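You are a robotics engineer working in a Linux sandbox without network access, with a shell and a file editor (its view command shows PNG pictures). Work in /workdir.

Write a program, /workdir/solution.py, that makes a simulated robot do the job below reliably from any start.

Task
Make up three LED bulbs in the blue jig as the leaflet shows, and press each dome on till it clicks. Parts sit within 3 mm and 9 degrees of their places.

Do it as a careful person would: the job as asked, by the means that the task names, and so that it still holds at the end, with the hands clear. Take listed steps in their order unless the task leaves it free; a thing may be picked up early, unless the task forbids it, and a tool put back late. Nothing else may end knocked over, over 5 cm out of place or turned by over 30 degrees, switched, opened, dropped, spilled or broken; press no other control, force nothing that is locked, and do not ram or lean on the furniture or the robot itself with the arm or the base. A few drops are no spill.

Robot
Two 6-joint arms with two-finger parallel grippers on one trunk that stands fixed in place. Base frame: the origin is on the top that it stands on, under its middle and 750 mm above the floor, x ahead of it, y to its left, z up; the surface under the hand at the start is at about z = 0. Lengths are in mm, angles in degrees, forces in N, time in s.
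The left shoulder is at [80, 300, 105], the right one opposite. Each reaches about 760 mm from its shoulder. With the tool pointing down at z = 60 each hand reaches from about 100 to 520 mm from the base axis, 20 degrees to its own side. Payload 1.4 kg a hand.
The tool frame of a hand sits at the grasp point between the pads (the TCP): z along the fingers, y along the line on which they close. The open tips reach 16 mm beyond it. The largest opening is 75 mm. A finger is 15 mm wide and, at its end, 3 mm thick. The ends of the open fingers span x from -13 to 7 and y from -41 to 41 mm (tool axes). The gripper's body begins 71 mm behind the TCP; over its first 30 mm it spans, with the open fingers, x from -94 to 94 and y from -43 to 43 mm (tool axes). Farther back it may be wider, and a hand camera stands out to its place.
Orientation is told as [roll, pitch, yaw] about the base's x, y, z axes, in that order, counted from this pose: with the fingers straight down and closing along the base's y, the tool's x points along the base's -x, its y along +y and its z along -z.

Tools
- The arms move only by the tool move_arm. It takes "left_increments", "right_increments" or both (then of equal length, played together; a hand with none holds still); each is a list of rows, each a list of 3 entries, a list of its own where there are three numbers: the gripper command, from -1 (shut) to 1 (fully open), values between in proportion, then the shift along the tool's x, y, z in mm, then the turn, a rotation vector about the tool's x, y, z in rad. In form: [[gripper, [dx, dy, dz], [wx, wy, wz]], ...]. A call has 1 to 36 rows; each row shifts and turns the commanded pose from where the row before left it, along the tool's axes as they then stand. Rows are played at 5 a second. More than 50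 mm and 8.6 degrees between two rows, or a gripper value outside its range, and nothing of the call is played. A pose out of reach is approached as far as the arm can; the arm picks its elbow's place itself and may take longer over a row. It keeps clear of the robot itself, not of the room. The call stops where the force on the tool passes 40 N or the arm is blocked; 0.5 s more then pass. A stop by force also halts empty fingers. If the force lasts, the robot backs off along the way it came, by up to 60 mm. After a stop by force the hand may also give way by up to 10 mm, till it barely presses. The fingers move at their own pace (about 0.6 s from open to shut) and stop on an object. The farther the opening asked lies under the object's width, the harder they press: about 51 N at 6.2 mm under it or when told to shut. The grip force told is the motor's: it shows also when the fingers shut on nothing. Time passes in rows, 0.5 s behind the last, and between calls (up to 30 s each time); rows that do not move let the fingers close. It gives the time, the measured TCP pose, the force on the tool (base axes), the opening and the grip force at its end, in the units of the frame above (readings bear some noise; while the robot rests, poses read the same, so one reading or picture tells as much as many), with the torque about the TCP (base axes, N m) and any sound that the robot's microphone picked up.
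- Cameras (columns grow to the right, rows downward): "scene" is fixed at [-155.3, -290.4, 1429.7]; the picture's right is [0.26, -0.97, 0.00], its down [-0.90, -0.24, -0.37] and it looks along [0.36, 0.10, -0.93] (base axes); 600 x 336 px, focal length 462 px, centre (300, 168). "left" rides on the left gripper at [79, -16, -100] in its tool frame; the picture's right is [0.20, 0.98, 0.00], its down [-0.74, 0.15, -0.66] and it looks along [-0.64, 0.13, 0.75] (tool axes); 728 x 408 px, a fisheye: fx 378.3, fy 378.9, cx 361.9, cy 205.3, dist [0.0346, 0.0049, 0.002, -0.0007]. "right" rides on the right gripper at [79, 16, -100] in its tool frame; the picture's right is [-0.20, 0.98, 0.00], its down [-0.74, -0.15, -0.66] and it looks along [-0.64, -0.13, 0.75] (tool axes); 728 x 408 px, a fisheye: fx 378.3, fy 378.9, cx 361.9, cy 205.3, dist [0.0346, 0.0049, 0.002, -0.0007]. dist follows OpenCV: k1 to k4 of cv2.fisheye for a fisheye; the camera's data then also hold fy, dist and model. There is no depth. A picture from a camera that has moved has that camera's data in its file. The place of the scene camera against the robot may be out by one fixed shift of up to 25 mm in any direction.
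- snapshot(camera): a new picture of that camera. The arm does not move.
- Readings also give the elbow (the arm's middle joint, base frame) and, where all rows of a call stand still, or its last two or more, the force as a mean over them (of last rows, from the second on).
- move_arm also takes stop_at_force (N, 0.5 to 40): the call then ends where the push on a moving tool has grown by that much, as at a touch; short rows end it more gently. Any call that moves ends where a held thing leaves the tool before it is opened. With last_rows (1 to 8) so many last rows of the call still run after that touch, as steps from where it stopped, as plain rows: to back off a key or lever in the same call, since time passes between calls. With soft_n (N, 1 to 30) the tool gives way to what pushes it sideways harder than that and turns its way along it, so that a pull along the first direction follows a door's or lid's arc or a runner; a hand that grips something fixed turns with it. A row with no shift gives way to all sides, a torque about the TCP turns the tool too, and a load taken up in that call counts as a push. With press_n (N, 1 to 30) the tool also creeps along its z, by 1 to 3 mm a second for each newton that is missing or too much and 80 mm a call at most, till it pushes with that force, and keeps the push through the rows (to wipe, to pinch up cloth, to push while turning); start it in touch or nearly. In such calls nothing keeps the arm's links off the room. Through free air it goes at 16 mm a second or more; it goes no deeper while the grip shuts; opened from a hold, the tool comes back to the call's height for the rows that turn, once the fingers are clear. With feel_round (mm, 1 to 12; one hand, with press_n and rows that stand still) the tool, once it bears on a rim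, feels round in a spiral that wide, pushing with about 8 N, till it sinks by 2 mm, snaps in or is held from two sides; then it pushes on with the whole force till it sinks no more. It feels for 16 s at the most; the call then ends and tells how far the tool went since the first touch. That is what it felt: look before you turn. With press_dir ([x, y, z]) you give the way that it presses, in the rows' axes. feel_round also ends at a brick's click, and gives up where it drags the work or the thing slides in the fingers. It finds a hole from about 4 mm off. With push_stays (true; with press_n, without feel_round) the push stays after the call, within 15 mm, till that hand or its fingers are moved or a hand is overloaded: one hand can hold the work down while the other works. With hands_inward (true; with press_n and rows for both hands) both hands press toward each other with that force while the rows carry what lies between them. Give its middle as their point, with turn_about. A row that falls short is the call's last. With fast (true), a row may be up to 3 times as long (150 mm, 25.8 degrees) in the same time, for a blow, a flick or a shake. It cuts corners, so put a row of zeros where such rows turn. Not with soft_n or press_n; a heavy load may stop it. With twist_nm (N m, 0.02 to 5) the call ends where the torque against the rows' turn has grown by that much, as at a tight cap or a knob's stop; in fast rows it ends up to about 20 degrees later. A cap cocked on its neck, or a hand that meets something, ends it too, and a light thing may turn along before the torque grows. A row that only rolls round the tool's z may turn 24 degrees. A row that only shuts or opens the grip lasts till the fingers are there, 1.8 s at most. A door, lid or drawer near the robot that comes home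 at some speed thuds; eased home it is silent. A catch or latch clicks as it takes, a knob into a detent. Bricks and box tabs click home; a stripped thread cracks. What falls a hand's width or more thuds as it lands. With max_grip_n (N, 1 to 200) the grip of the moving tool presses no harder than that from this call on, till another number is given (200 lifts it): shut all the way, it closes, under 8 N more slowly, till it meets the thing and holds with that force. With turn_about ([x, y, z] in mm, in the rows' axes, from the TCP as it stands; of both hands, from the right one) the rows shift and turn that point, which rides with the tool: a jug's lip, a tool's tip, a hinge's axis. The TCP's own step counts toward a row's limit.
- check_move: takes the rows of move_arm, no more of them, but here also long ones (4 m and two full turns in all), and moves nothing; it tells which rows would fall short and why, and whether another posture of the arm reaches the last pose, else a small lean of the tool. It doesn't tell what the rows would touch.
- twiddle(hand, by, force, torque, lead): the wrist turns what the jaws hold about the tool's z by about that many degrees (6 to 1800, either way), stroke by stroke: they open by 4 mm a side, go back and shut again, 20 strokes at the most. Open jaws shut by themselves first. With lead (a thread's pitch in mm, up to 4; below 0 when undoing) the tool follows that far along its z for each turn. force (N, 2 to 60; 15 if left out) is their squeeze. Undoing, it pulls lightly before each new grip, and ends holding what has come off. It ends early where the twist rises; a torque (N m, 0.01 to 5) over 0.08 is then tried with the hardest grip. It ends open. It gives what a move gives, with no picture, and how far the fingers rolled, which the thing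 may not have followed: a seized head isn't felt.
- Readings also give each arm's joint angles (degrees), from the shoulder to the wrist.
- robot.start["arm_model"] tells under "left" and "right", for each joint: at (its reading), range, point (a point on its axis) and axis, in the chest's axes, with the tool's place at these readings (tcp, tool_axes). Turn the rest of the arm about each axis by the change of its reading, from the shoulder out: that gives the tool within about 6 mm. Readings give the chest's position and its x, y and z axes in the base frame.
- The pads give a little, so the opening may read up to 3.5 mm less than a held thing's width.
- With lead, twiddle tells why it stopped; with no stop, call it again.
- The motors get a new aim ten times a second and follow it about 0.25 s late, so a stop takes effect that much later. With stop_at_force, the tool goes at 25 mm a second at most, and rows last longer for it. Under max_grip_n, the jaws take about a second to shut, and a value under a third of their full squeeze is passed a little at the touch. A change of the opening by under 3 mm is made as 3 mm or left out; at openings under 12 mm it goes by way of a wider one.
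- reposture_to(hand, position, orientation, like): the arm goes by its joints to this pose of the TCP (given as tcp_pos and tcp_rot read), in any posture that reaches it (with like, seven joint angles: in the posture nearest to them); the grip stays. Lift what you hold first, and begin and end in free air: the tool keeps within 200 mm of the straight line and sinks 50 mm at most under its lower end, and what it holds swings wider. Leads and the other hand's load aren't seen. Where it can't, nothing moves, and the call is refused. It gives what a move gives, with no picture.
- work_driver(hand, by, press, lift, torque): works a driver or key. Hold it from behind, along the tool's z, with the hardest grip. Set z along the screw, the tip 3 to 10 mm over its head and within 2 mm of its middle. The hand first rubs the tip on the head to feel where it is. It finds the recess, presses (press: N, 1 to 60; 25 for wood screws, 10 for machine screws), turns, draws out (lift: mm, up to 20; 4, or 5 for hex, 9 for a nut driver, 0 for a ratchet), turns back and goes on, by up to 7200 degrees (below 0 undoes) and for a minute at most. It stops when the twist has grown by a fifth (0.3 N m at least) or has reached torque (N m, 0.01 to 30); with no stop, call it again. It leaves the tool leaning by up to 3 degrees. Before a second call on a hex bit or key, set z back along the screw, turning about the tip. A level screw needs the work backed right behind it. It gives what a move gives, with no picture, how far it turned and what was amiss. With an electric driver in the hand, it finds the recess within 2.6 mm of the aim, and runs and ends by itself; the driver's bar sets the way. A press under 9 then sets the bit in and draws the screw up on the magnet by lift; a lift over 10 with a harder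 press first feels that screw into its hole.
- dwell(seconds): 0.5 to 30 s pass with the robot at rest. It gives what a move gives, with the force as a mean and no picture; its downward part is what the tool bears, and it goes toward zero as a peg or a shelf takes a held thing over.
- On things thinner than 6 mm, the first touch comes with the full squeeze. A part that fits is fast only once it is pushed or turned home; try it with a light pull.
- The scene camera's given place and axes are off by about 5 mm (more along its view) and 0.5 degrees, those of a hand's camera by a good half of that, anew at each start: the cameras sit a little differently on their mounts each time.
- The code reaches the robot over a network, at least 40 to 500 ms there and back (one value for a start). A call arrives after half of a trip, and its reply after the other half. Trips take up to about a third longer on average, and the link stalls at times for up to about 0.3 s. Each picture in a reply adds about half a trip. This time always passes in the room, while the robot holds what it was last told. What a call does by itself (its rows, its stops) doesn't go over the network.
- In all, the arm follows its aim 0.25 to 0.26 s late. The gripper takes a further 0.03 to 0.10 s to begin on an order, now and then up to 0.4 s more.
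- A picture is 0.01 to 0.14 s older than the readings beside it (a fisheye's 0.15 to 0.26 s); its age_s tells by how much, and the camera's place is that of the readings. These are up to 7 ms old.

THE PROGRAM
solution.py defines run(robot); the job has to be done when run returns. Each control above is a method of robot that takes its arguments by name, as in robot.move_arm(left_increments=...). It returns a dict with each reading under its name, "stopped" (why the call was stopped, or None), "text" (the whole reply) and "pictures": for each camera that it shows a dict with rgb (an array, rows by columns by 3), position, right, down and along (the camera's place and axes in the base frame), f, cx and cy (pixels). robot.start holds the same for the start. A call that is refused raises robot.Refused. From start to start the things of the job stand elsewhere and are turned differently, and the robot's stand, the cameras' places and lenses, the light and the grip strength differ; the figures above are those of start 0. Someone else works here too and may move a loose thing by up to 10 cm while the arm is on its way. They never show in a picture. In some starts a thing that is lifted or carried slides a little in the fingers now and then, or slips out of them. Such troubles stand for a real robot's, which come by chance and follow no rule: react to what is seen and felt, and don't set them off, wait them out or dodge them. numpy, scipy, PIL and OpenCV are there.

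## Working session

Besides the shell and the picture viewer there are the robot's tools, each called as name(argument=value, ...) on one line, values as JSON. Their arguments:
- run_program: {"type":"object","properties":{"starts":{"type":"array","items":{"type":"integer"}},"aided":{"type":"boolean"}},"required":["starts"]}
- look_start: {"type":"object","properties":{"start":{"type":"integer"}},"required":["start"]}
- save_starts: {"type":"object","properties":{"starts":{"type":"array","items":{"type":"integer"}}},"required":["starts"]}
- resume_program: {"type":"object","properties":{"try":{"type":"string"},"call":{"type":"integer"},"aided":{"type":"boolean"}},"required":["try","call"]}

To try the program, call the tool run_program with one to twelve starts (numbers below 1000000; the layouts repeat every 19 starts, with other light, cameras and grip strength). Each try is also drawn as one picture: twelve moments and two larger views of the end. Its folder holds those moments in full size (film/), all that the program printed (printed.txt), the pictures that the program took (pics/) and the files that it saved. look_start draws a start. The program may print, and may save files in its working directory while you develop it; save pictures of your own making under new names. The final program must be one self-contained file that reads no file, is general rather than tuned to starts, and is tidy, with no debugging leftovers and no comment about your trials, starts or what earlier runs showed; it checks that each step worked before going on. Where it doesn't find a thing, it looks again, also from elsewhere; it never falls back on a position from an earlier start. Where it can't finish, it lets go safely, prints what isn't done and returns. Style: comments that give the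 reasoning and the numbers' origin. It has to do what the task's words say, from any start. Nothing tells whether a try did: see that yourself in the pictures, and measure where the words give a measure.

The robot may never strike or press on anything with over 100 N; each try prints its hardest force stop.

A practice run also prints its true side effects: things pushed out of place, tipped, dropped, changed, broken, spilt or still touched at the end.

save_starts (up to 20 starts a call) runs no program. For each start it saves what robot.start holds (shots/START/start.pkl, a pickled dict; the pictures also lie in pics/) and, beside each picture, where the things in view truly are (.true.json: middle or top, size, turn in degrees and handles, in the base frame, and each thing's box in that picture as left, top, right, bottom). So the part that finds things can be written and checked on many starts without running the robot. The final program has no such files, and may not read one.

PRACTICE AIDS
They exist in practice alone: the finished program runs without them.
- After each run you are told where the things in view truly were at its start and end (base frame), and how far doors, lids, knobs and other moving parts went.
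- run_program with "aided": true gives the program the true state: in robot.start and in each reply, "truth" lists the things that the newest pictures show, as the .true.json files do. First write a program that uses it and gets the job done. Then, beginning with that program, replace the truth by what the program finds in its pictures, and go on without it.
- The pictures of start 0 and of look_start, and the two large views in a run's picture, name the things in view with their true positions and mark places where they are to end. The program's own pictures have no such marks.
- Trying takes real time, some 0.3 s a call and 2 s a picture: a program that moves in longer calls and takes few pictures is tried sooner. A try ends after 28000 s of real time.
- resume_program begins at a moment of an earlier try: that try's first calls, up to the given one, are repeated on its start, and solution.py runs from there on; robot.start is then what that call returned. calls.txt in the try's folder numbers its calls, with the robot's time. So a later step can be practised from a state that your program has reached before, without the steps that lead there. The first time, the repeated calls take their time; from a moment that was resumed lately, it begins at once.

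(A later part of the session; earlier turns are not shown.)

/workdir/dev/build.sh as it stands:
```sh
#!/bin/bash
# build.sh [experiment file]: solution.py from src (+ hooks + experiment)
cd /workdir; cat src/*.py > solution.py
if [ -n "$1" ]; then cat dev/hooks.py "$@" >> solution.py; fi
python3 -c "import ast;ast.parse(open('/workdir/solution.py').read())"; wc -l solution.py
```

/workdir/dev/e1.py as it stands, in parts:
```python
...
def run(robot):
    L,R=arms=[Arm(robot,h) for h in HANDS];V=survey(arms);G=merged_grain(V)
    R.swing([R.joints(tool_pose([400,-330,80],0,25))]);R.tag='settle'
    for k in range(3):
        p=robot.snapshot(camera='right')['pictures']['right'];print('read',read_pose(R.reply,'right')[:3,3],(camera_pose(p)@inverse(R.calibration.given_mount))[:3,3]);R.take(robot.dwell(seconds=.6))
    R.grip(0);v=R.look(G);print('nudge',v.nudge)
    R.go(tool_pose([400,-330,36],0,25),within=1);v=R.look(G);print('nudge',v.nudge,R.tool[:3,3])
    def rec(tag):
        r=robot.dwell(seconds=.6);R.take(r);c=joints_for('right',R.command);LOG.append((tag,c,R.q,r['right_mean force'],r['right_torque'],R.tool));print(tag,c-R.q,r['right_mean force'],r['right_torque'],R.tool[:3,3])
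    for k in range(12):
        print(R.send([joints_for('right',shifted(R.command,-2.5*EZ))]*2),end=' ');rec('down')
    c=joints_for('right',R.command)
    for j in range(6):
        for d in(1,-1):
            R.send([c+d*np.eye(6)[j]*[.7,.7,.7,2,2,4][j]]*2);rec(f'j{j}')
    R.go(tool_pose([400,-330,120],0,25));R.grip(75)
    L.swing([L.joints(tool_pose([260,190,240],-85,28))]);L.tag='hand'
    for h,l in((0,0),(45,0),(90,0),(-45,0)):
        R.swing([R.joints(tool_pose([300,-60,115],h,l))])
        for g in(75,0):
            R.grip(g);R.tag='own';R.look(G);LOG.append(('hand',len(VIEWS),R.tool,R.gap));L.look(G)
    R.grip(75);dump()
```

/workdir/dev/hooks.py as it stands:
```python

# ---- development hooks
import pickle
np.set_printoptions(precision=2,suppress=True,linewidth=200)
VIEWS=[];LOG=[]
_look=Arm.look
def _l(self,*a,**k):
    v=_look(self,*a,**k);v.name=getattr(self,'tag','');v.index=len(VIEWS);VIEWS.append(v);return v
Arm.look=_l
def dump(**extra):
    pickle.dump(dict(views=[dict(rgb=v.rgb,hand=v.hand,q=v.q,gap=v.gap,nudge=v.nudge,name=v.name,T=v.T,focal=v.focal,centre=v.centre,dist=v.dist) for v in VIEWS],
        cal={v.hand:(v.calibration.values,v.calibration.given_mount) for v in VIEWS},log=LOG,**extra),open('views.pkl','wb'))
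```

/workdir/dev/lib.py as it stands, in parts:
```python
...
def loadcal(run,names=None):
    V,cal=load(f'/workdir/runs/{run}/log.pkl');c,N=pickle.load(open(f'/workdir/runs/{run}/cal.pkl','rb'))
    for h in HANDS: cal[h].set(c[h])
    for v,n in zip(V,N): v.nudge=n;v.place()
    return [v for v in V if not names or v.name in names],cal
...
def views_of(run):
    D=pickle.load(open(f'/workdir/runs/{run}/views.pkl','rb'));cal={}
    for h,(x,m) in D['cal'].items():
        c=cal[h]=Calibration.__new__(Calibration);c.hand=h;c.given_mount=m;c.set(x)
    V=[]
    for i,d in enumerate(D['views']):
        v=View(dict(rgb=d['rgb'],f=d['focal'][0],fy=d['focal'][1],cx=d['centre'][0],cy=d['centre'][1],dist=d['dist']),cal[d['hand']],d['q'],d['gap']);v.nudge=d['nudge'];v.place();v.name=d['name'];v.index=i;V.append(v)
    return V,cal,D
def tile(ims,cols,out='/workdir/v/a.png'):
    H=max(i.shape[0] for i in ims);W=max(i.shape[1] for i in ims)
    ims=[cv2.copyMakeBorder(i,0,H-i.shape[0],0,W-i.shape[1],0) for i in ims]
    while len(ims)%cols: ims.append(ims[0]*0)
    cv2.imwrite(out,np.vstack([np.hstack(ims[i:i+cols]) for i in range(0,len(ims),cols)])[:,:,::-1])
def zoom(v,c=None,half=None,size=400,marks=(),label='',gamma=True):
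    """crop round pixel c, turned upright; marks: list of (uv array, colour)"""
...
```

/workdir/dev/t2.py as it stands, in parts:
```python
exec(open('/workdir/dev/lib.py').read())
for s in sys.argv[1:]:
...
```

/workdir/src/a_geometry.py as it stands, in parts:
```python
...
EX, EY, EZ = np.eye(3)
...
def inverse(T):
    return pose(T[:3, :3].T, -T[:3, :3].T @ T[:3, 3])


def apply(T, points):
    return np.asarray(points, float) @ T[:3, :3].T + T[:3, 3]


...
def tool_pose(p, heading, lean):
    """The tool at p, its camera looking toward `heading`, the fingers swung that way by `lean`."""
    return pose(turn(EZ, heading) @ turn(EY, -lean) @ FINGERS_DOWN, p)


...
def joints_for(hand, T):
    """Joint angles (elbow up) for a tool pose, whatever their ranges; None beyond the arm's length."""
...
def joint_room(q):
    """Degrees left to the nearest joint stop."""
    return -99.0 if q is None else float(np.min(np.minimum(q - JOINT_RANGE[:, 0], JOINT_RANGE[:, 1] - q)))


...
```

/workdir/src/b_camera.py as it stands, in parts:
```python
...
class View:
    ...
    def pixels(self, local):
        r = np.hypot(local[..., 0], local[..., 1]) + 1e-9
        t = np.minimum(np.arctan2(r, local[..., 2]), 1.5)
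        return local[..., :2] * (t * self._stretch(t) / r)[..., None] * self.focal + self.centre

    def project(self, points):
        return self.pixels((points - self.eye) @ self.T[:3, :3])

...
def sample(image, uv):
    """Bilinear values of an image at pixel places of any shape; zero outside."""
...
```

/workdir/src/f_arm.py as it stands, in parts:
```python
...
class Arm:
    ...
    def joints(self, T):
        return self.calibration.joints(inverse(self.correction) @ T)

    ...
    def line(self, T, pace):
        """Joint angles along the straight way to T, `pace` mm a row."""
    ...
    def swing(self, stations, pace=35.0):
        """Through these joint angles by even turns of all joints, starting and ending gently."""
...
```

run_program(starts=[0], aided=true)

```text
start 0: the program crashed; ended at 177 s after 117 calls; force stops 0; side effects: none; picture: runs/009_start0/film.png
truly, at the start (base frame, mm): bulb housing middle [219.0, 10.0, 45.0], turned -36.0 degrees; green driver board middle [485.0, 31.0, 26.0], turned -47.0 degrees; yellow-dotted lamp plate middle [304.0, -400.0, 26.0], turned -90.0 degrees; bulb housing middle [484.0, 147.0, 45.0], turned 123.0 degrees; green driver board middle [244.0, -104.0, 26.0], turned -107.0 degrees; yellow-dotted lamp plate middle [304.0, -475.0, 26.0], turned -90.0 degrees; bulb housing middle [405.0, 246.0, 45.0], turned 159.0 degrees; green driver board middle [229.0, 237.0, 26.0], turned 66.0 degrees; yellow-dotted lamp plate middle [304.0, -550.0, 26.0], turned -90.0 degrees; opal dome middle [430.0, -220.0, 35.0], turned -148.0 degrees; opal dome middle [436.0, -542.0, 35.0], turned 166.0 degrees; opal dome middle [366.0, -629.0, 35.0], turned 64.0 degrees; bulb job board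 middle [359.0, -190.0, 19.0], turned -90.0 degrees; blue bulb jig middle [314.0, -190.0, 35.0], turned -90.0 degrees; bulb leaflet middle [626.0, -209.0, 133.0], turned -90.0 degrees
truly, at the end (base frame, mm): bulb housing middle [219.0, 10.0, 45.0], turned -36.0 degrees; green driver board middle [485.0, 31.0, 26.0], turned -47.0 degrees; yellow-dotted lamp plate middle [304.0, -400.0, 26.0], turned -90.0 degrees; bulb housing middle [484.0, 147.0, 45.0], turned 123.0 degrees; green driver board middle [244.0, -104.0, 26.0], turned -107.0 degrees; yellow-dotted lamp plate middle [304.0, -475.0, 26.0], turned -90.0 degrees; bulb housing middle [405.0, 246.0, 45.0], turned 159.0 degrees; green driver board middle [229.0, 237.0, 26.0], turned 66.0 degrees; yellow-dotted lamp plate middle [304.0, -550.0, 26.0], turned -90.0 degrees; opal dome middle [430.0, -220.0, 35.0], turned -148.0 degrees; opal dome middle [436.0, -542.0, 35.0], turned 166.0 degrees; opal dome middle [366.0, -629.0, 35.0], turned 64.0 degrees; bulb job board middle [359.0, -190.0, 19.0], turned -90.0 degrees; blue bulb jig middle [314.0, -190.0, 35.0], turned -90.0 degrees; bulb leaflet middle [626.0, -209.0, 133.0], turned -90.0 degrees
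.06] [0.01, 0.04, -0.01] [ 409.68 -331.28   27.5 ]
None down [-0.18  0.82  0.94 -0.98 -0.03 -0.23] [-1.13, 0.07, 3.74] [0.02, 0.13, 0.02] [ 410.1  -331.31   27.04]
None down [-0.18  1.02  1.25 -1.37 -0.11 -0.23] [-1.36, 0.29, 5.26] [0.0, 0.18, 0.01] [ 410.62 -331.44   26.8 ]
None down [-0.11  1.25  1.37 -1.22 -0.   -0.22] [0.01, 0.42, 6.72] [-0.03, 0.22, -0.08] [ 412.26 -331.72   26.43]
j0 [ 0.26  1.24  1.38 -1.24  0.03 -0.33] [-0.61, -0.66, 7.21] [0.05, 0.23, 0.07] [ 412.27 -331.41   26.39]
j0 [-0.33  1.32  1.31 -1.22  0.6  -0.24] [-0.76, 1.48, 6.4] [-0.02, 0.22, 0.0] [ 411.88 -332.87   26.32]
j1 [ 0.03  1.94  1.27 -1.08  0.42 -0.36] [-3.17, 0.22, 7.52] [0.1, 0.19, -0.02] [ 412.15 -332.89   26.05]
j1 [ 0.13  0.61  1.35 -1.04  0.45 -0.38] [0.76, 0.37, 5.06] [0.04, 0.17, -0.02] [ 412.51 -332.91   26.43]
j2 [ 0.04  1.28  1.94 -0.89  0.45 -0.37] [0.77, -0.29, 8.6] [0.07, 0.21, 0.01] [ 412.72 -332.93   26.15]
j2 [ 0.09  1.21  0.66 -0.95  0.48 -0.33] [-4.78, 0.42, 2.86] [0.02, 0.05, 0.0] [ 413.08 -332.96   26.34]
j3 [ 0.03  1.21  1.4   0.91  0.43 -0.37] [1.46, 0.11, 6.3] [0.06, 0.16, -0.01] [ 412.84 -332.94   26.4 ]
j3 [ 0.09  1.09  1.16 -1.21  0.49 -0.29] [-0.2, -0.17, 3.28] [0.02, 0.13, 0.0] [ 418.85 -333.52   27.18]
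j4 [-0.11  1.08  1.04  0.9   1.92 -0.37] [-0.07, -0.02, 5.13] [0.09, 0.12, 0.07] [ 418.51 -334.04   26.47]
j4 [ 0.04  1.14  0.99  0.96 -1.13 -0.34] [-0.3, 0.12, 3.47] [-0.04, 0.05, -0.05] [ 418.69 -331.52   26.55]
j5 [ 0.01  1.09  1.04  0.94 -0.15  0.35] [-0.38, -0.34, 3.83] [-0.03, 0.12, 0.02] [ 418.58 -331.71   26.49]
j5 [-0.22  1.09  1.02  0.96  0.49 -1.26] [-0.69, 0.21, 3.43] [0.09, 0.03, -0.04] [ 418.74 -334.27   26.53]
Traceback (most recent call last):
  File "solution.py", line 619, in run
    L.swing([L.joints(tool_pose([260,190,240],-85,28))]);L.tag='hand'
    ~~~~~~~^^^^^^^^^^^^^^^^^^^^^^^^^^^^^^^^^^^^^^^^^^^^^
  File "solution.py", line 559, in swing
    self.follow(np.array([np.interp(np.cumsum(speeds) / speeds.sum() * along[-1], along, q) for q in stations.T]).T)
    ~~~~~~~~~~~^^^^^^^^^^^^^^^^^^^^^^^^^^^^^^^^^^^^^^^^^^^^^^^^^^^^^^^^^^^^^^^^^^^^^^^^^^^^^^^^^^^^^^^^^^^^^^^^^^^^^
  File "solution.py", line 531, in follow
    raise Mishap(trouble)
<run_path>.Mishap: left hand out of reach, approached as far as the arm can
```

```bash
cd /workdir; cat runs/009_start0/printed.txt | head -50
```

```text
[339 277 295 484 473 448 454 361 440 411 579 303 423 408 425 236 196 455 361 368 557 568 401 458   4]
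[ 1.74  0.45  0.32 -1.72 -3.18 -6.18 -0.16  3.11 -1.82  0.22 -1.13 -0.    0.35 -0.79 -3.94 -0.19 -0.15 -0.08]
[-2.25  0.37  0.91  4.41 -0.21  3.44  0.16 -3.11 -4.4  -0.02 -0.83 -0.    0.24 -0.01 -4.24 -0.23 -0.14 -0.11]
read [ 423.1 -317.5   91.1] [ 422.83 -317.16   91.26]
read [ 423.1 -317.5   91. ] [ 422.72 -317.15   91.12]
read [ 423.  -317.4   90.9] [ 422.7  -317.13   90.99]
nudge [ 0.39 -0.46 -0.02 -0.12  0.21 -0.15]
nudge [ 1.13 -0.56 -0.41 -0.02  0.19 -0.11] [ 402.3  -330.49   36.63]
None down [-0.23 -0.38 -0.06 -0.59 -0.11 -0.28] [-0.48, 0.3, -0.99] [0.03, 0.05, 0.04] [ 404.03 -330.77   37.28]
None down [-0.16 -0.19  0.37 -0.71 -0.05 -0.17] [1.15, 0.06, 0.05] [0.02, 0.04, 0.03] [ 406.21 -330.99   38.05]
None down [-0.2  -0.07  0.72 -0.68 -0.05 -0.17] [1.76, -0.06, 1.24] [0.02, 0.01, 0.04] [ 408.65 -331.21   38.4 ]
None down [-0.16  0.21  0.88 -0.71  0.03 -0.17] [1.25, -0.27, 1.07] [0.03, 0.06, -0.03] [ 409.83 -331.14   38.29]
None down [-0.2   0.41  0.69 -0.61 -0.08 -0.21] [1.18, -0.13, 0.87] [0.04, 0.03, 0.0] [ 409.43 -331.19   36.14]
None down [-0.21  0.54  0.91 -0.76 -0.05 -0.24] [0.04, 0.01, 1.73] [-0.02, 0.05, 0.0] [ 410.26 -331.26   35.45]
None down [-0.14  0.72  0.79 -0.73 -0.01 -0.19] [-0.4, 0.03, 1.96] [0.04, 0.06, 0.04] [ 409.97 -331.3    33.5 ]
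None down [-0.19  0.67  0.65 -0.63 -0.04 -0.22] [0.03, 0.11, 1.89] [0.02, 0.05, 0.01] [ 409.5  -331.26   29.98]
None down [-0.2   0.64  0.68 -0.64 -0.05 -0.24] [0.17, 0.04, 2.06] [0.01, 0.04, -0.01] [ 409.68 -331.28   27.5 ]
None down [-0.18  0.82  0.94 -0.98 -0.03 -0.23] [-1.13, 0.07, 3.74] [0.02, 0.13, 0.02] [ 410.1  -331.31   27.04]
None down [-0.18  1.02  1.25 -1.37 -0.11 -0.23] [-1.36, 0.29, 5.26] [0.0, 0.18, 0.01] [ 410.62 -331.44   26.8 ]
None down [-0.11  1.25  1.37 -1.22 -0.   -0.22] [0.01, 0.42, 6.72] [-0.03, 0.22, -0.08] [ 412.26 -331.72   26.43]
j0 [ 0.26  1.24  1.38 -1.24  0.03 -0.33] [-0.61, -0.66, 7.21] [0.05, 0.23, 0.07] [ 412.27 -331.41   26.39]
j0 [-0.33  1.32  1.31 -1.22  0.6  -0.24] [-0.76, 1.48, 6.4] [-0.02, 0.22, 0.0] [ 411.88 -332.87   26.32]
j1 [ 0.03  1.94  1.27 -1.08  0.42 -0.36] [-3.17, 0.22, 7.52] [0.1, 0.19, -0.02] [ 412.15 -332.89   26.05]
j1 [ 0.13  0.61  1.35 -1.04  0.45 -0.38] [0.76, 0.37, 5.06] [0.04, 0.17, -0.02] [ 412.51 -332.91   26.43]
j2 [ 0.04  1.28  1.94 -0.89  0.45 -0.37] [0.77, -0.29, 8.6] [0.07, 0.21, 0.01] [ 412.72 -332.93   26.15]
j2 [ 0.09  1.21  0.66 -0.95  0.48 -0.33] [-4.78, 0.42, 2.86] [0.02, 0.05, 0.0] [ 413.08 -332.96   26.34]
j3 [ 0.03  1.21  1.4   0.91  0.43 -0.37] [1.46, 0.11, 6.3] [0.06, 0.16, -0.01] [ 412.84 -332.94   26.4 ]
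j3 [ 0.09  1.09  1.16 -1.21  0.49 -0.29] [-0.2, -0.17, 3.28] [0.02, 0.13, 0.0] [ 418.85 -333.52   27.18]
j4 [-0.11  1.08  1.04  0.9   1.92 -0.37] [-0.07, -0.02, 5.13] [0.09, 0.12, 0.07] [ 418.51 -334.04   26.47]
j4 [ 0.04  1.14  0.99  0.96 -1.13 -0.34] [-0.3, 0.12, 3.47] [-0.04, 0.05, -0.05] [ 418.69 -331.52   26.55]
j5 [ 0.01  1.09  1.04  0.94 -0.15  0.35] [-0.38, -0.34, 3.83] [-0.03, 0.12, 0.02] [ 418.58 -331.71   26.49]
j5 [-0.22  1.09  1.02  0.96  0.49 -1.26] [-0.69, 0.21, 3.43] [0.09, 0.03, -0.04] [ 418.74 -334.27   26.53]
Traceback (most recent call last):
  File "solution.py", line 619, in run
    L.swing([L.joints(tool_pose([260,190,240],-85,28))]);L.tag='hand'
    ~~~~~~~^^^^^^^^^^^^^^^^^^^^^^^^^^^^^^^^^^^^^^^^^^^^^
  File "solution.py", line 559, in swing
    self.follow(np.array([np.interp(np.cumsum(speeds) / speeds.sum() * along[-1], along, q) for q in stations.T]).T)
    ~~~~~~~~~~~^^^^^^^^^^^^^^^^^^^^^^^^^^^^^^^^^^^^^^^^^^^^^^^^^^^^^^^^^^^^^^^^^^^^^^^^^^^^^^^^^^^^^^^^^^^^^^^^^^^^^
  File "solution.py", line 531, in follow
    raise Mishap(trouble)
<run_path>.Mishap: left hand out of reach, approached as far as the arm can
```

```bash
cd /workdir; python3 - <<'EOF'
exec(open('/workdir/dev/lib.py').read())
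for p,h,l in(([260,190,240],-85,28),([290,140,220],-85,28),([260,130,210],-78,33),([240,120,210],-70,33)):
    q=joints_for('left',tool_pose(p,h,l));print(q,joint_room(q))
s=open('dev/e1.py').read()
a=s.index("    R.swing([R.joints(tool_pose([400,-330,80]");b=s.index("    L.swing([L.joints(tool_pose([260,190,240]")
s=s[:a]+s[b:]
s=s.replace("[260,190,240],-85,28","[250,130,205],-74,35").replace("[300,-60,115]","[300,-70,100]")
open('dev/e1.py','w').write(s)
EOF
dev/build.sh dev/e1.py
```

```text
[ 19.84 -11.2   87.65  90.96  64.78 -62.33] -2.960514524927973
[ 28.09  -4.2   86.99  81.02  66.84 -53.57] 6.978981085476747
[ 31.89 -14.7   99.84  70.62  66.89 -41.08] 17.37522984560546
[ 38.71 -19.17 103.53  66.61  73.57 -27.01] 21.393059352798943
610 solution.py
```

run_program(starts=[0], aided=true)

```text
start 0: the program ran to its end; ended at 148 s after 82 calls; force stops 0; side effects: none; picture: runs/010_start0/film.png
truly, at the start (base frame, mm): bulb housing middle [219.0, 10.0, 45.0], turned -36.0 degrees; green driver board middle [485.0, 31.0, 26.0], turned -47.0 degrees; yellow-dotted lamp plate middle [304.0, -400.0, 26.0], turned -90.0 degrees; bulb housing middle [484.0, 147.0, 45.0], turned 123.0 degrees; green driver board middle [244.0, -104.0, 26.0], turned -107.0 degrees; yellow-dotted lamp plate middle [304.0, -475.0, 26.0], turned -90.0 degrees; bulb housing middle [405.0, 246.0, 45.0], turned 159.0 degrees; green driver board middle [229.0, 237.0, 26.0], turned 66.0 degrees; yellow-dotted lamp plate middle [304.0, -550.0, 26.0], turned -90.0 degrees; opal dome middle [430.0, -220.0, 35.0], turned -148.0 degrees; opal dome middle [436.0, -542.0, 35.0], turned 166.0 degrees; opal dome middle [366.0, -629.0, 35.0], turned 64.0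 degrees; bulb job board middle [359.0, -190.0, 19.0], turned -90.0 degrees; blue bulb jig middle [314.0, -190.0, 35.0], turned -90.0 degrees; bulb leaflet middle [626.0, -209.0, 133.0], turned -90.0 degrees
truly, at the end (base frame, mm): bulb housing middle [219.0, 10.0, 45.0], turned -36.0 degrees; green driver board middle [485.0, 31.0, 26.0], turned -47.0 degrees; yellow-dotted lamp plate middle [304.0, -400.0, 26.0], turned -90.0 degrees; bulb housing middle [484.0, 147.0, 45.0], turned 123.0 degrees; green driver board middle [244.0, -104.0, 26.0], turned -107.0 degrees; yellow-dotted lamp plate middle [304.0, -475.0, 26.0], turned -90.0 degrees; bulb housing middle [405.0, 246.0, 45.0], turned 159.0 degrees; green driver board middle [229.0, 237.0, 26.0], turned 66.0 degrees; yellow-dotted lamp plate middle [304.0, -550.0, 26.0], turned -90.0 degrees; opal dome middle [430.0, -220.0, 35.0], turned -148.0 degrees; opal dome middle [436.0, -542.0, 35.0], turned 166.0 degrees; opal dome middle [366.0, -629.0, 35.0], turned 64.0 degrees; blue bulb jig middle [314.0, -190.0, 35.0], turned -90.0 degrees; bulb job board middle [359.0, -190.0, 19.0], turned -90.0 degrees; bulb leaflet middle [626.0, -209.0, 133.0], turned -90.0 degrees
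[347 277 302 499 441 433 439 346 408 438 574 301 401 415 417 248 177 422 360 366 572 571 395 470   3]
[ 1.7   0.52  0.07 -1.57 -3.18 -6.23 -0.16  2.97 -1.91  0.22 -1.08 -0.    0.23 -1.02 -3.65 -0.22 -0.13 -0.06]
[-2.33  0.35  0.84  4.48 -0.22  3.42  0.16 -2.97 -4.55 -0.04 -0.82 -0.    0.31 -0.13 -4.1  -0.24 -0.14 -0.1 ]
```

```bash
cd /workdir; cat > /tmp/a.py <<'EOF'
exec(open('/workdir/dev/lib.py').read())
V,cal,D=views_of('010_start0');ims=[]
for _,i,T,gap in D['log']:
    v=V[i];ax=np.vstack([np.outer(np.arange(0,60,10),e) for e in(EX,EY,-EZ*3)]);c=v.project(apply(T,[20,0,-60]))
    ims.append(zoom(v,c,150,480,[(v.project(apply(T,ax)),(255,0,0))],i))
tile(ims,4)
EOF
python3 /tmp/a.py
```

```text
(no output)
```

View /workdir/v/a.png

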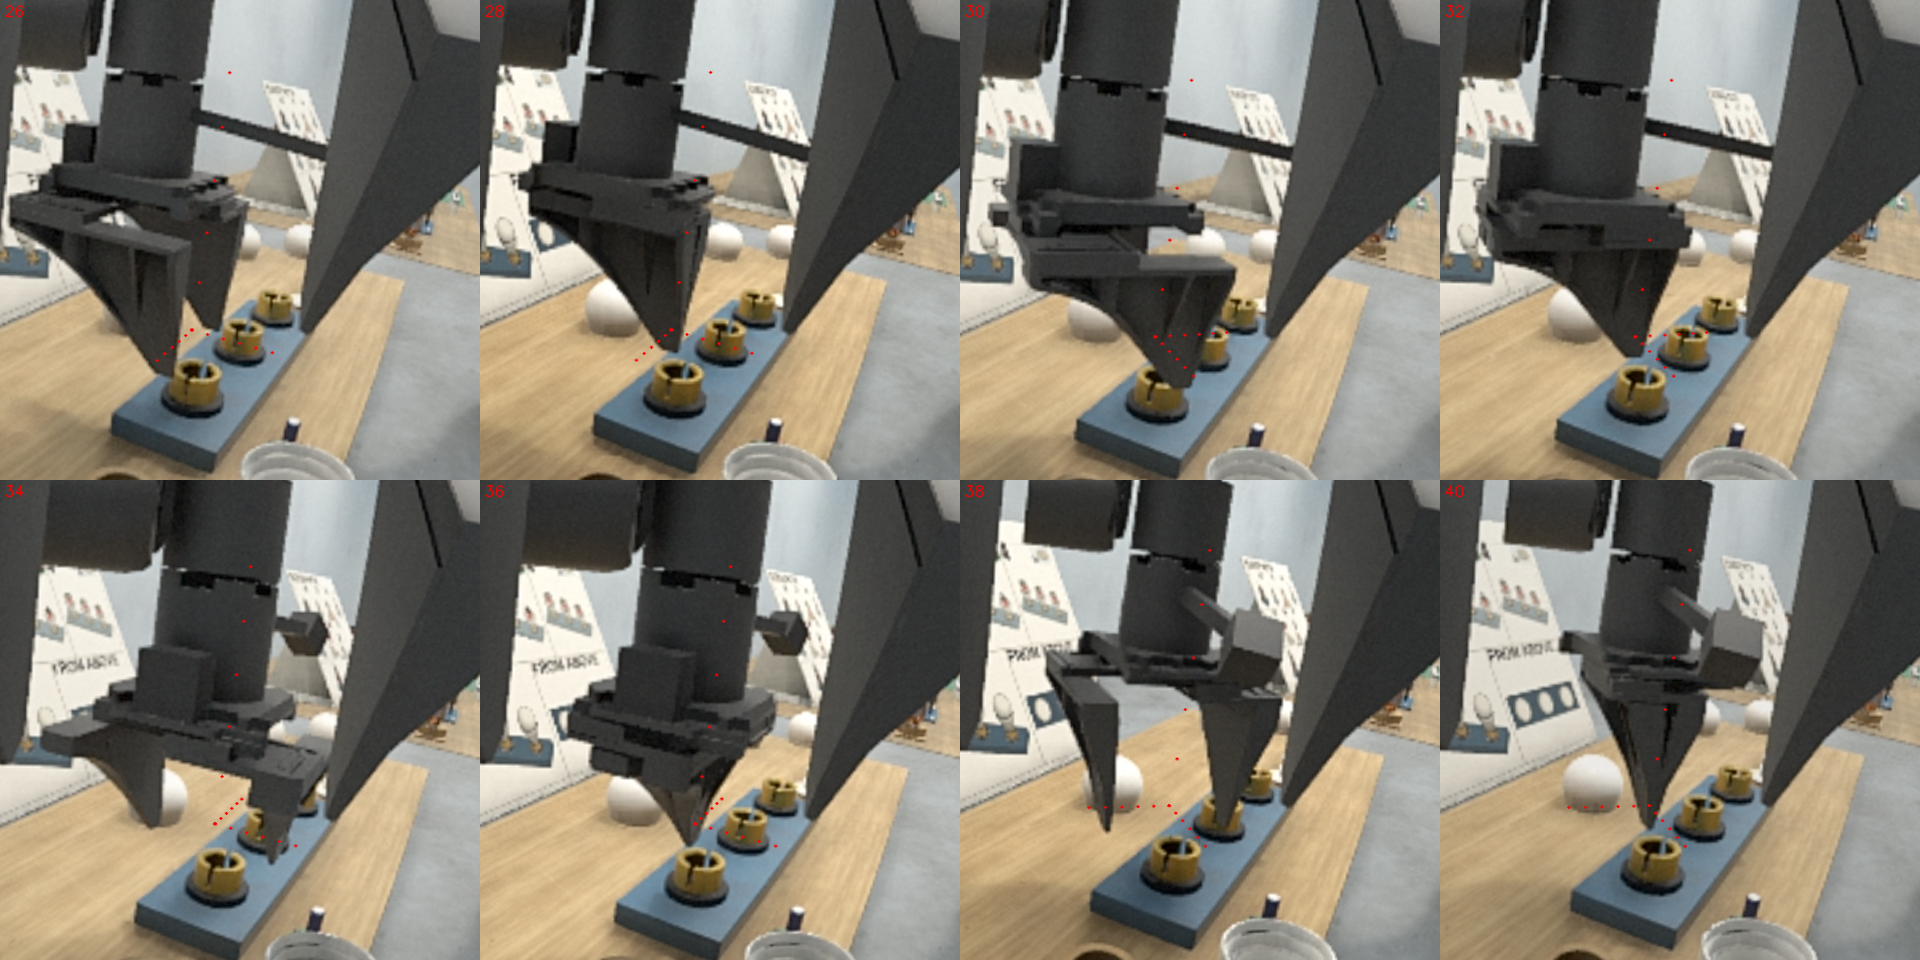

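```bash
cd /workdir; cat > /tmp/a.py <<'EOF'
exec(open('/workdir/dev/lib.py').read())
V,cal,D=views_of('010_start0');ims=[];TT={i:T for _,i,T,g in D['log']}
def rect(i,plane,off,k=3):
    a,b=np.meshgrid(np.arange(-110,110,1/k),np.arange(-190,30,1/k));P=np.stack([a,0*a+off,b] if plane=='y' else [0*a+off,a,b],-1)
    im=sample(V[i].rgb,V[i].project(apply(TT[i],P)));im=(255*(im/255.)**.55).astype(np.uint8)
    for t in range(-200,120,20):
        c=(255,0,0) if t==0 else (255,255,0);o=im.copy();cv2.line(o,((t+110)*k,0),((t+110)*k,999),c);cv2.line(o,(0,(t+190)*k),(999,(t+190)*k),c);im=cv2.addWeighted(im,.6,o,.4,0)
    cv2.putText(im,f'{i} {plane}={off}',(4,16),0,.5,(255,0,0));return im
tile([rect(32,'y',0),rect(30,'y',37.5),rect(28,'y',0),rect(38,'x',5),rect(40,'x',5),rect(40,'x',85)],3)
EOF
python3 /tmp/a.py
```

```text
(no output)
```

View /workdir/v/a.png

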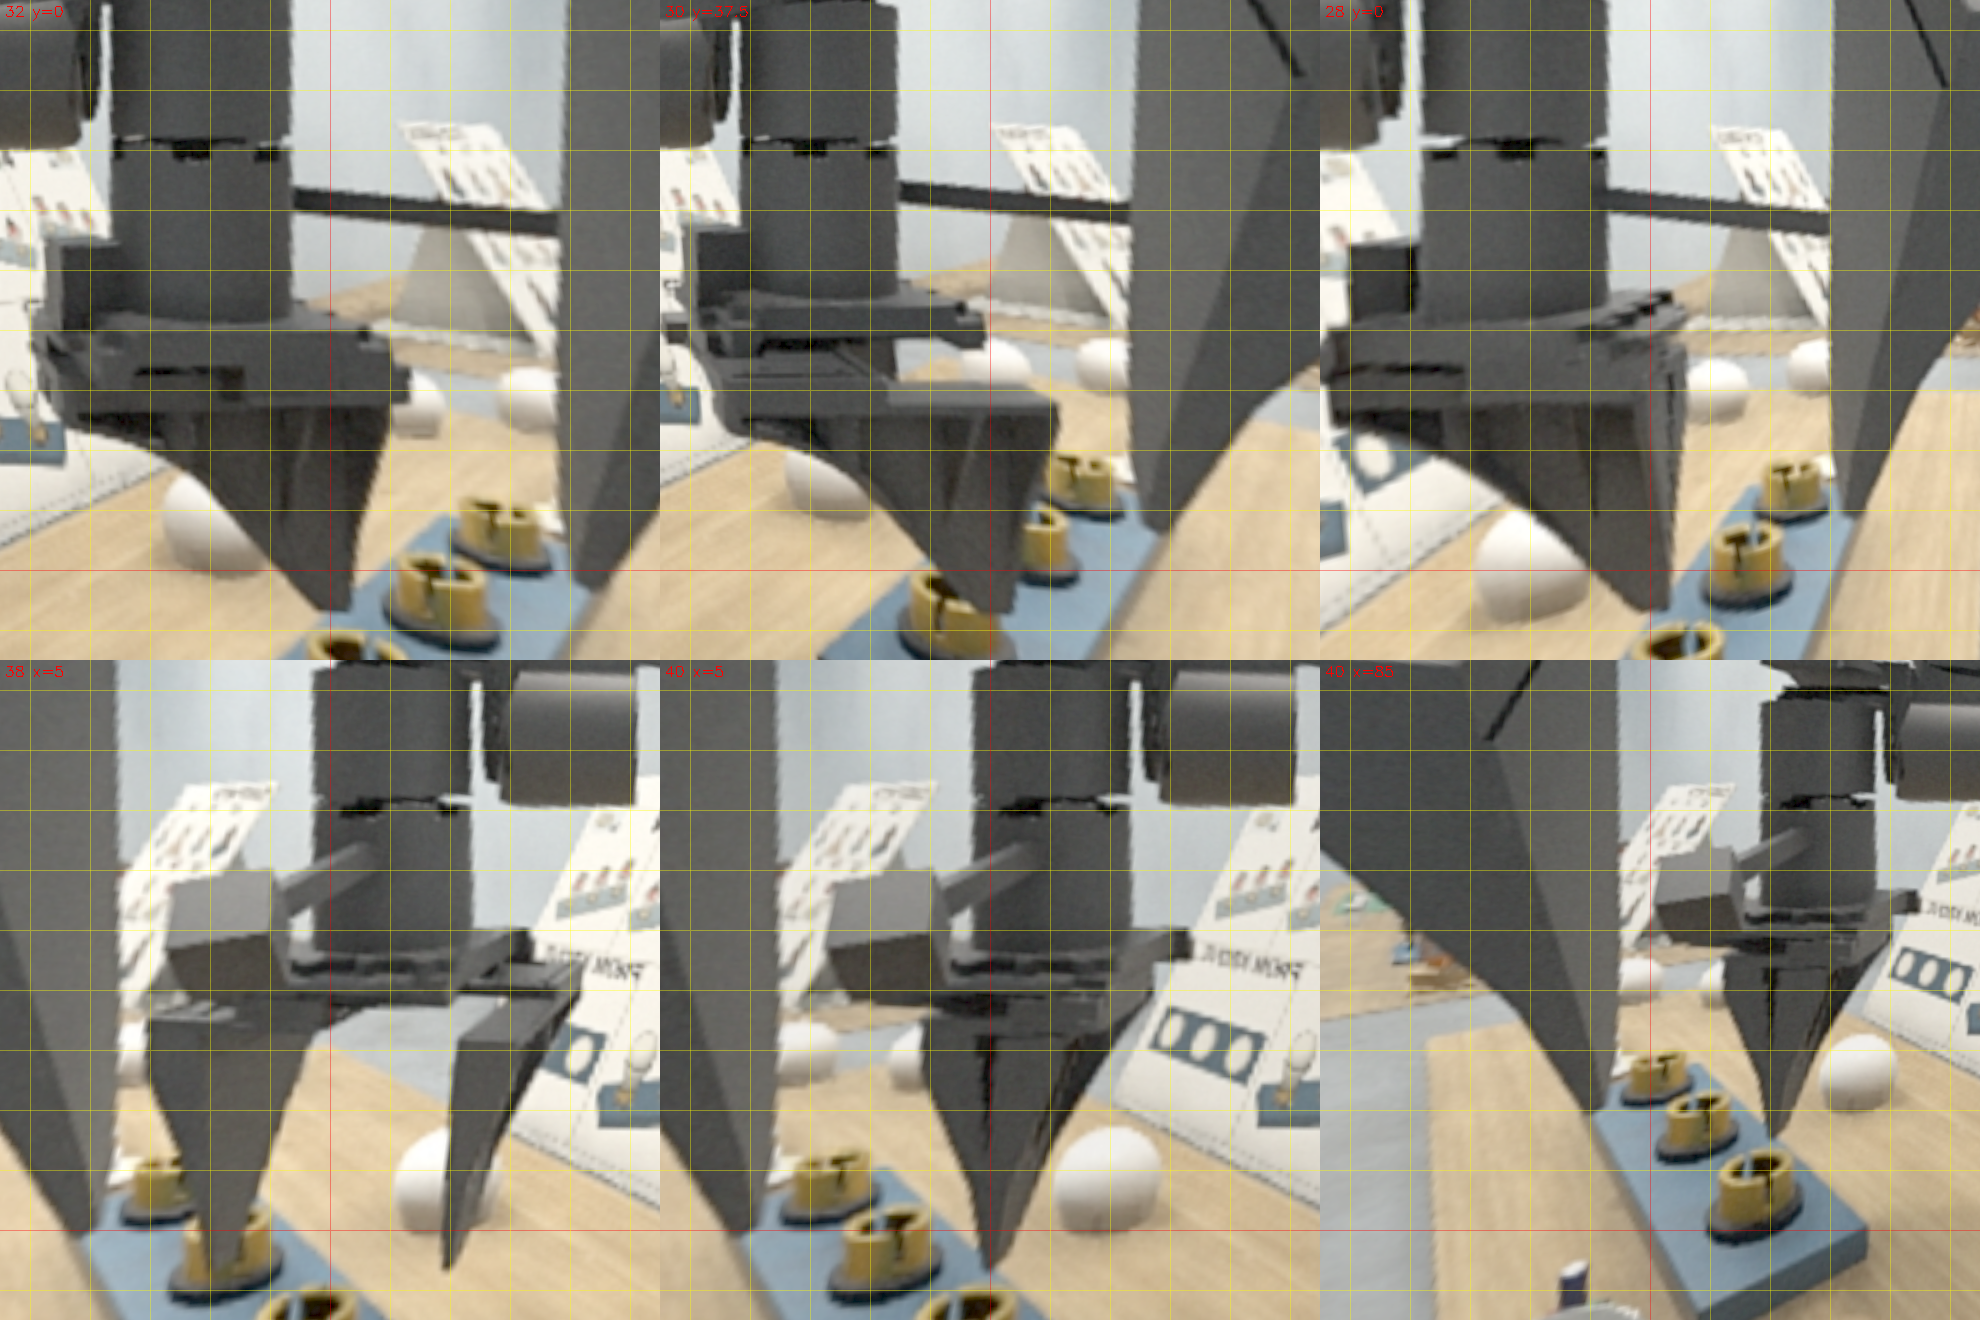

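```bash
cd /workdir; cat > /tmp/a.py <<'EOF'
exec(open('/workdir/dev/lib.py').read())
V,cal=loadcal('006_start2',['grip']);ims=[]
O=np.array([[-92,-52,20],[-60,-41,15],[-45,-30,10],[-3,13,2.5],[6.5,13,2.5],[9.5,-15,8],[21,-56,22],[21,-64,22]])
for v in (V[0],V[2],V[3],V[7]):
    M=[]
    for s in(1,-1):
        for k,col in((0,(255,0,0)),(1,(0,255,0))):
            P=np.c_[O[:,0],s*(v.gap/2+k*O[:,2]),O[:,1]];P=np.vstack([np.linspace(a,b,8) for a,b in zip(P,P[1:])])
            M.append((v.pixels(apply(inverse(v.calibration.mount),P)),col))
    v.rgb=(255*(v.rgb/255.)**.6).astype(np.uint8);ims.append(zoom(v,size=980,marks=M,label=v.gap))
tile(ims,2)
EOF
python3 /tmp/a.py
```

```text
(no output)
```

View /workdir/v/a.png

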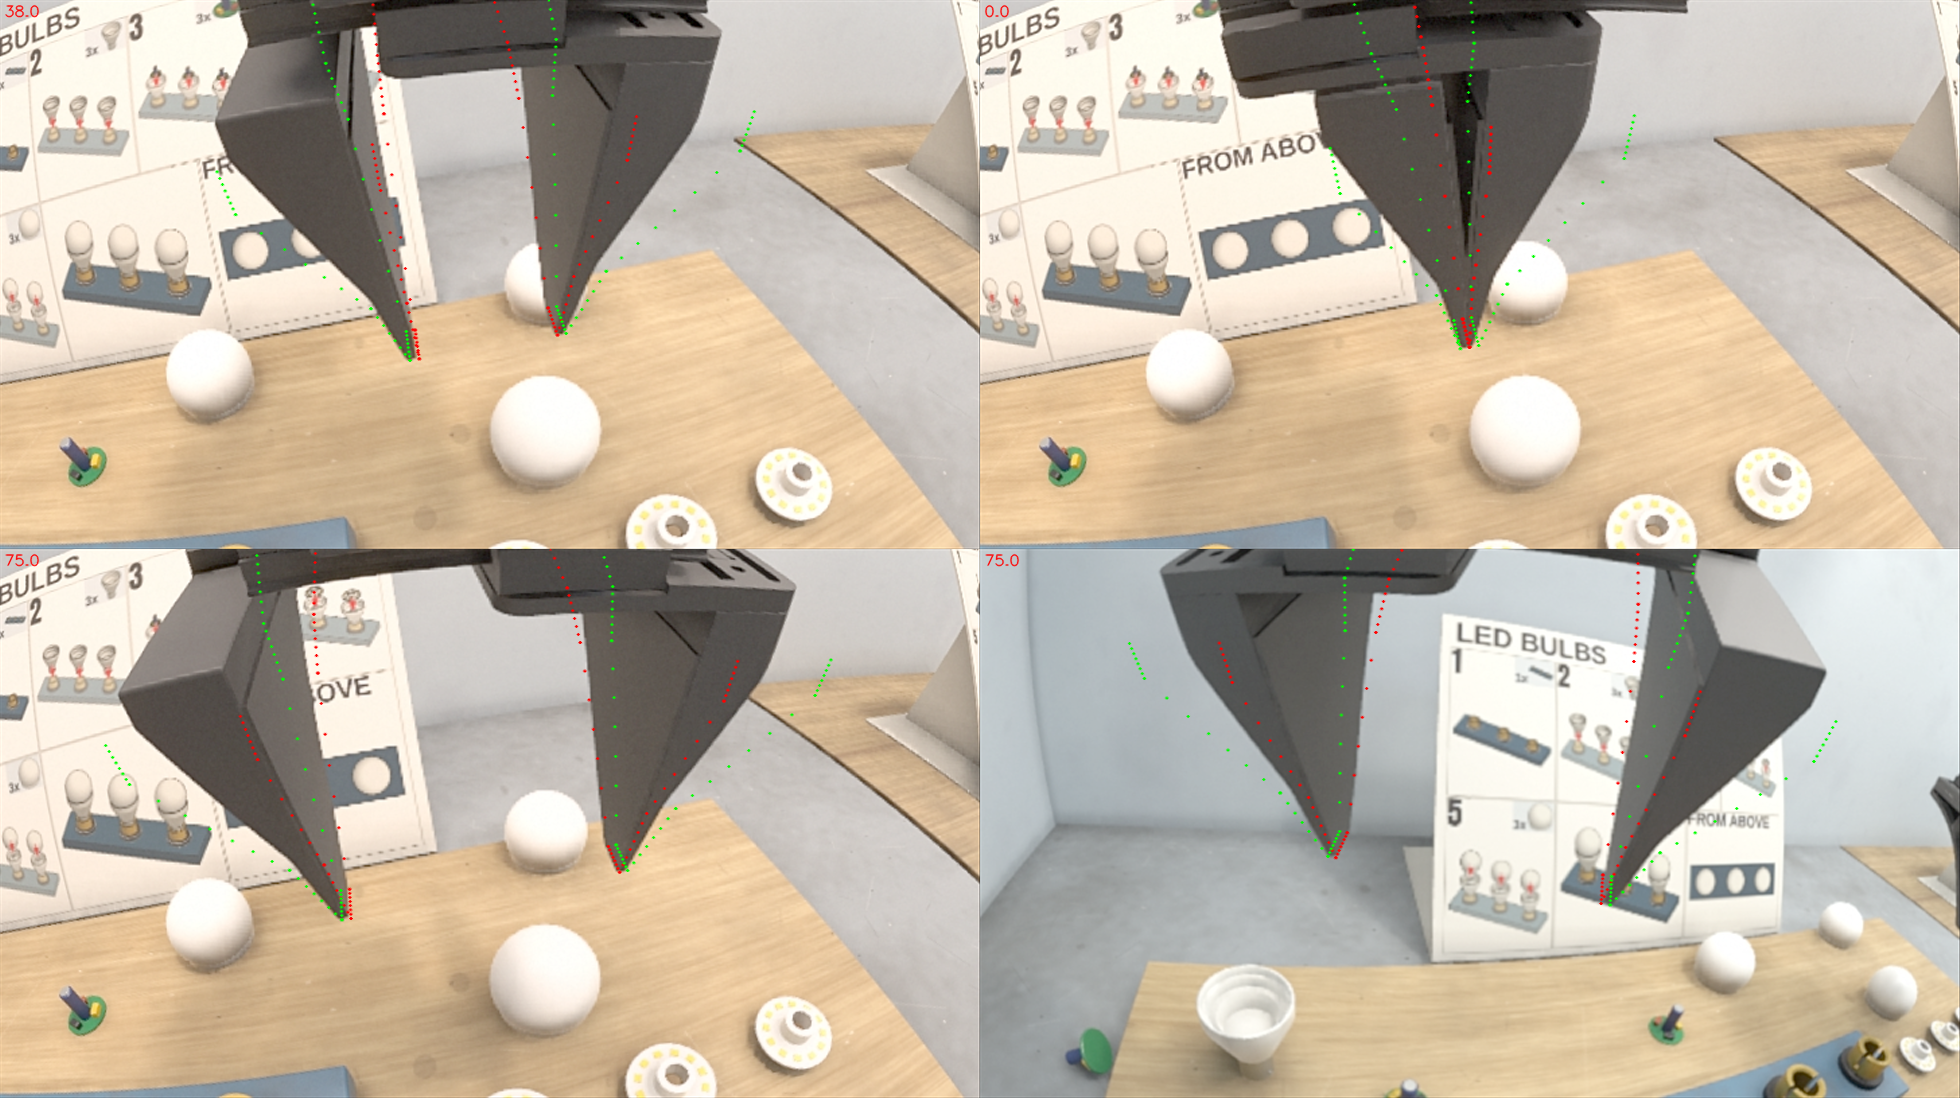

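```bash
cd /workdir; cat > /tmp/a.py <<'EOF'
exec(open('/workdir/dev/lib.py').read())
V,cal=loadcal('005_start0');ims=[]
def mp(px,py): return [600-(py-1000),560-px]
def Z(i,p,half):
    v=V[i];p=np.array(p,float);return zoom(v,v.project(p),half*378/np.linalg.norm(p-v.eye),490,label=i)
H=[*mp(322,1197),50];P=[*mp(972,1320),26];Hd=[*mp(838,1295),48];D=[*mp(328,1368),24];Dm=[*mp(1118,1183),35]
tile([Z(37,H,42),Z(39,H,42),Z(42,H,42),Z(43,H,42),Z(19,Hd,32),Z(21,Hd,32),Z(22,Hd,32),Z(25,P,28),Z(27,P,28),Z(33,[*mp(1045,1322),26],30),Z(47,D,24),Z(49,D,24),Z(33,Dm,42),Z(29,Dm,42),Z(46,D,24),Z(48,[*mp(385,1295),25],30)],4)
EOF
python3 /tmp/a.py
```

```text
(no output)
```

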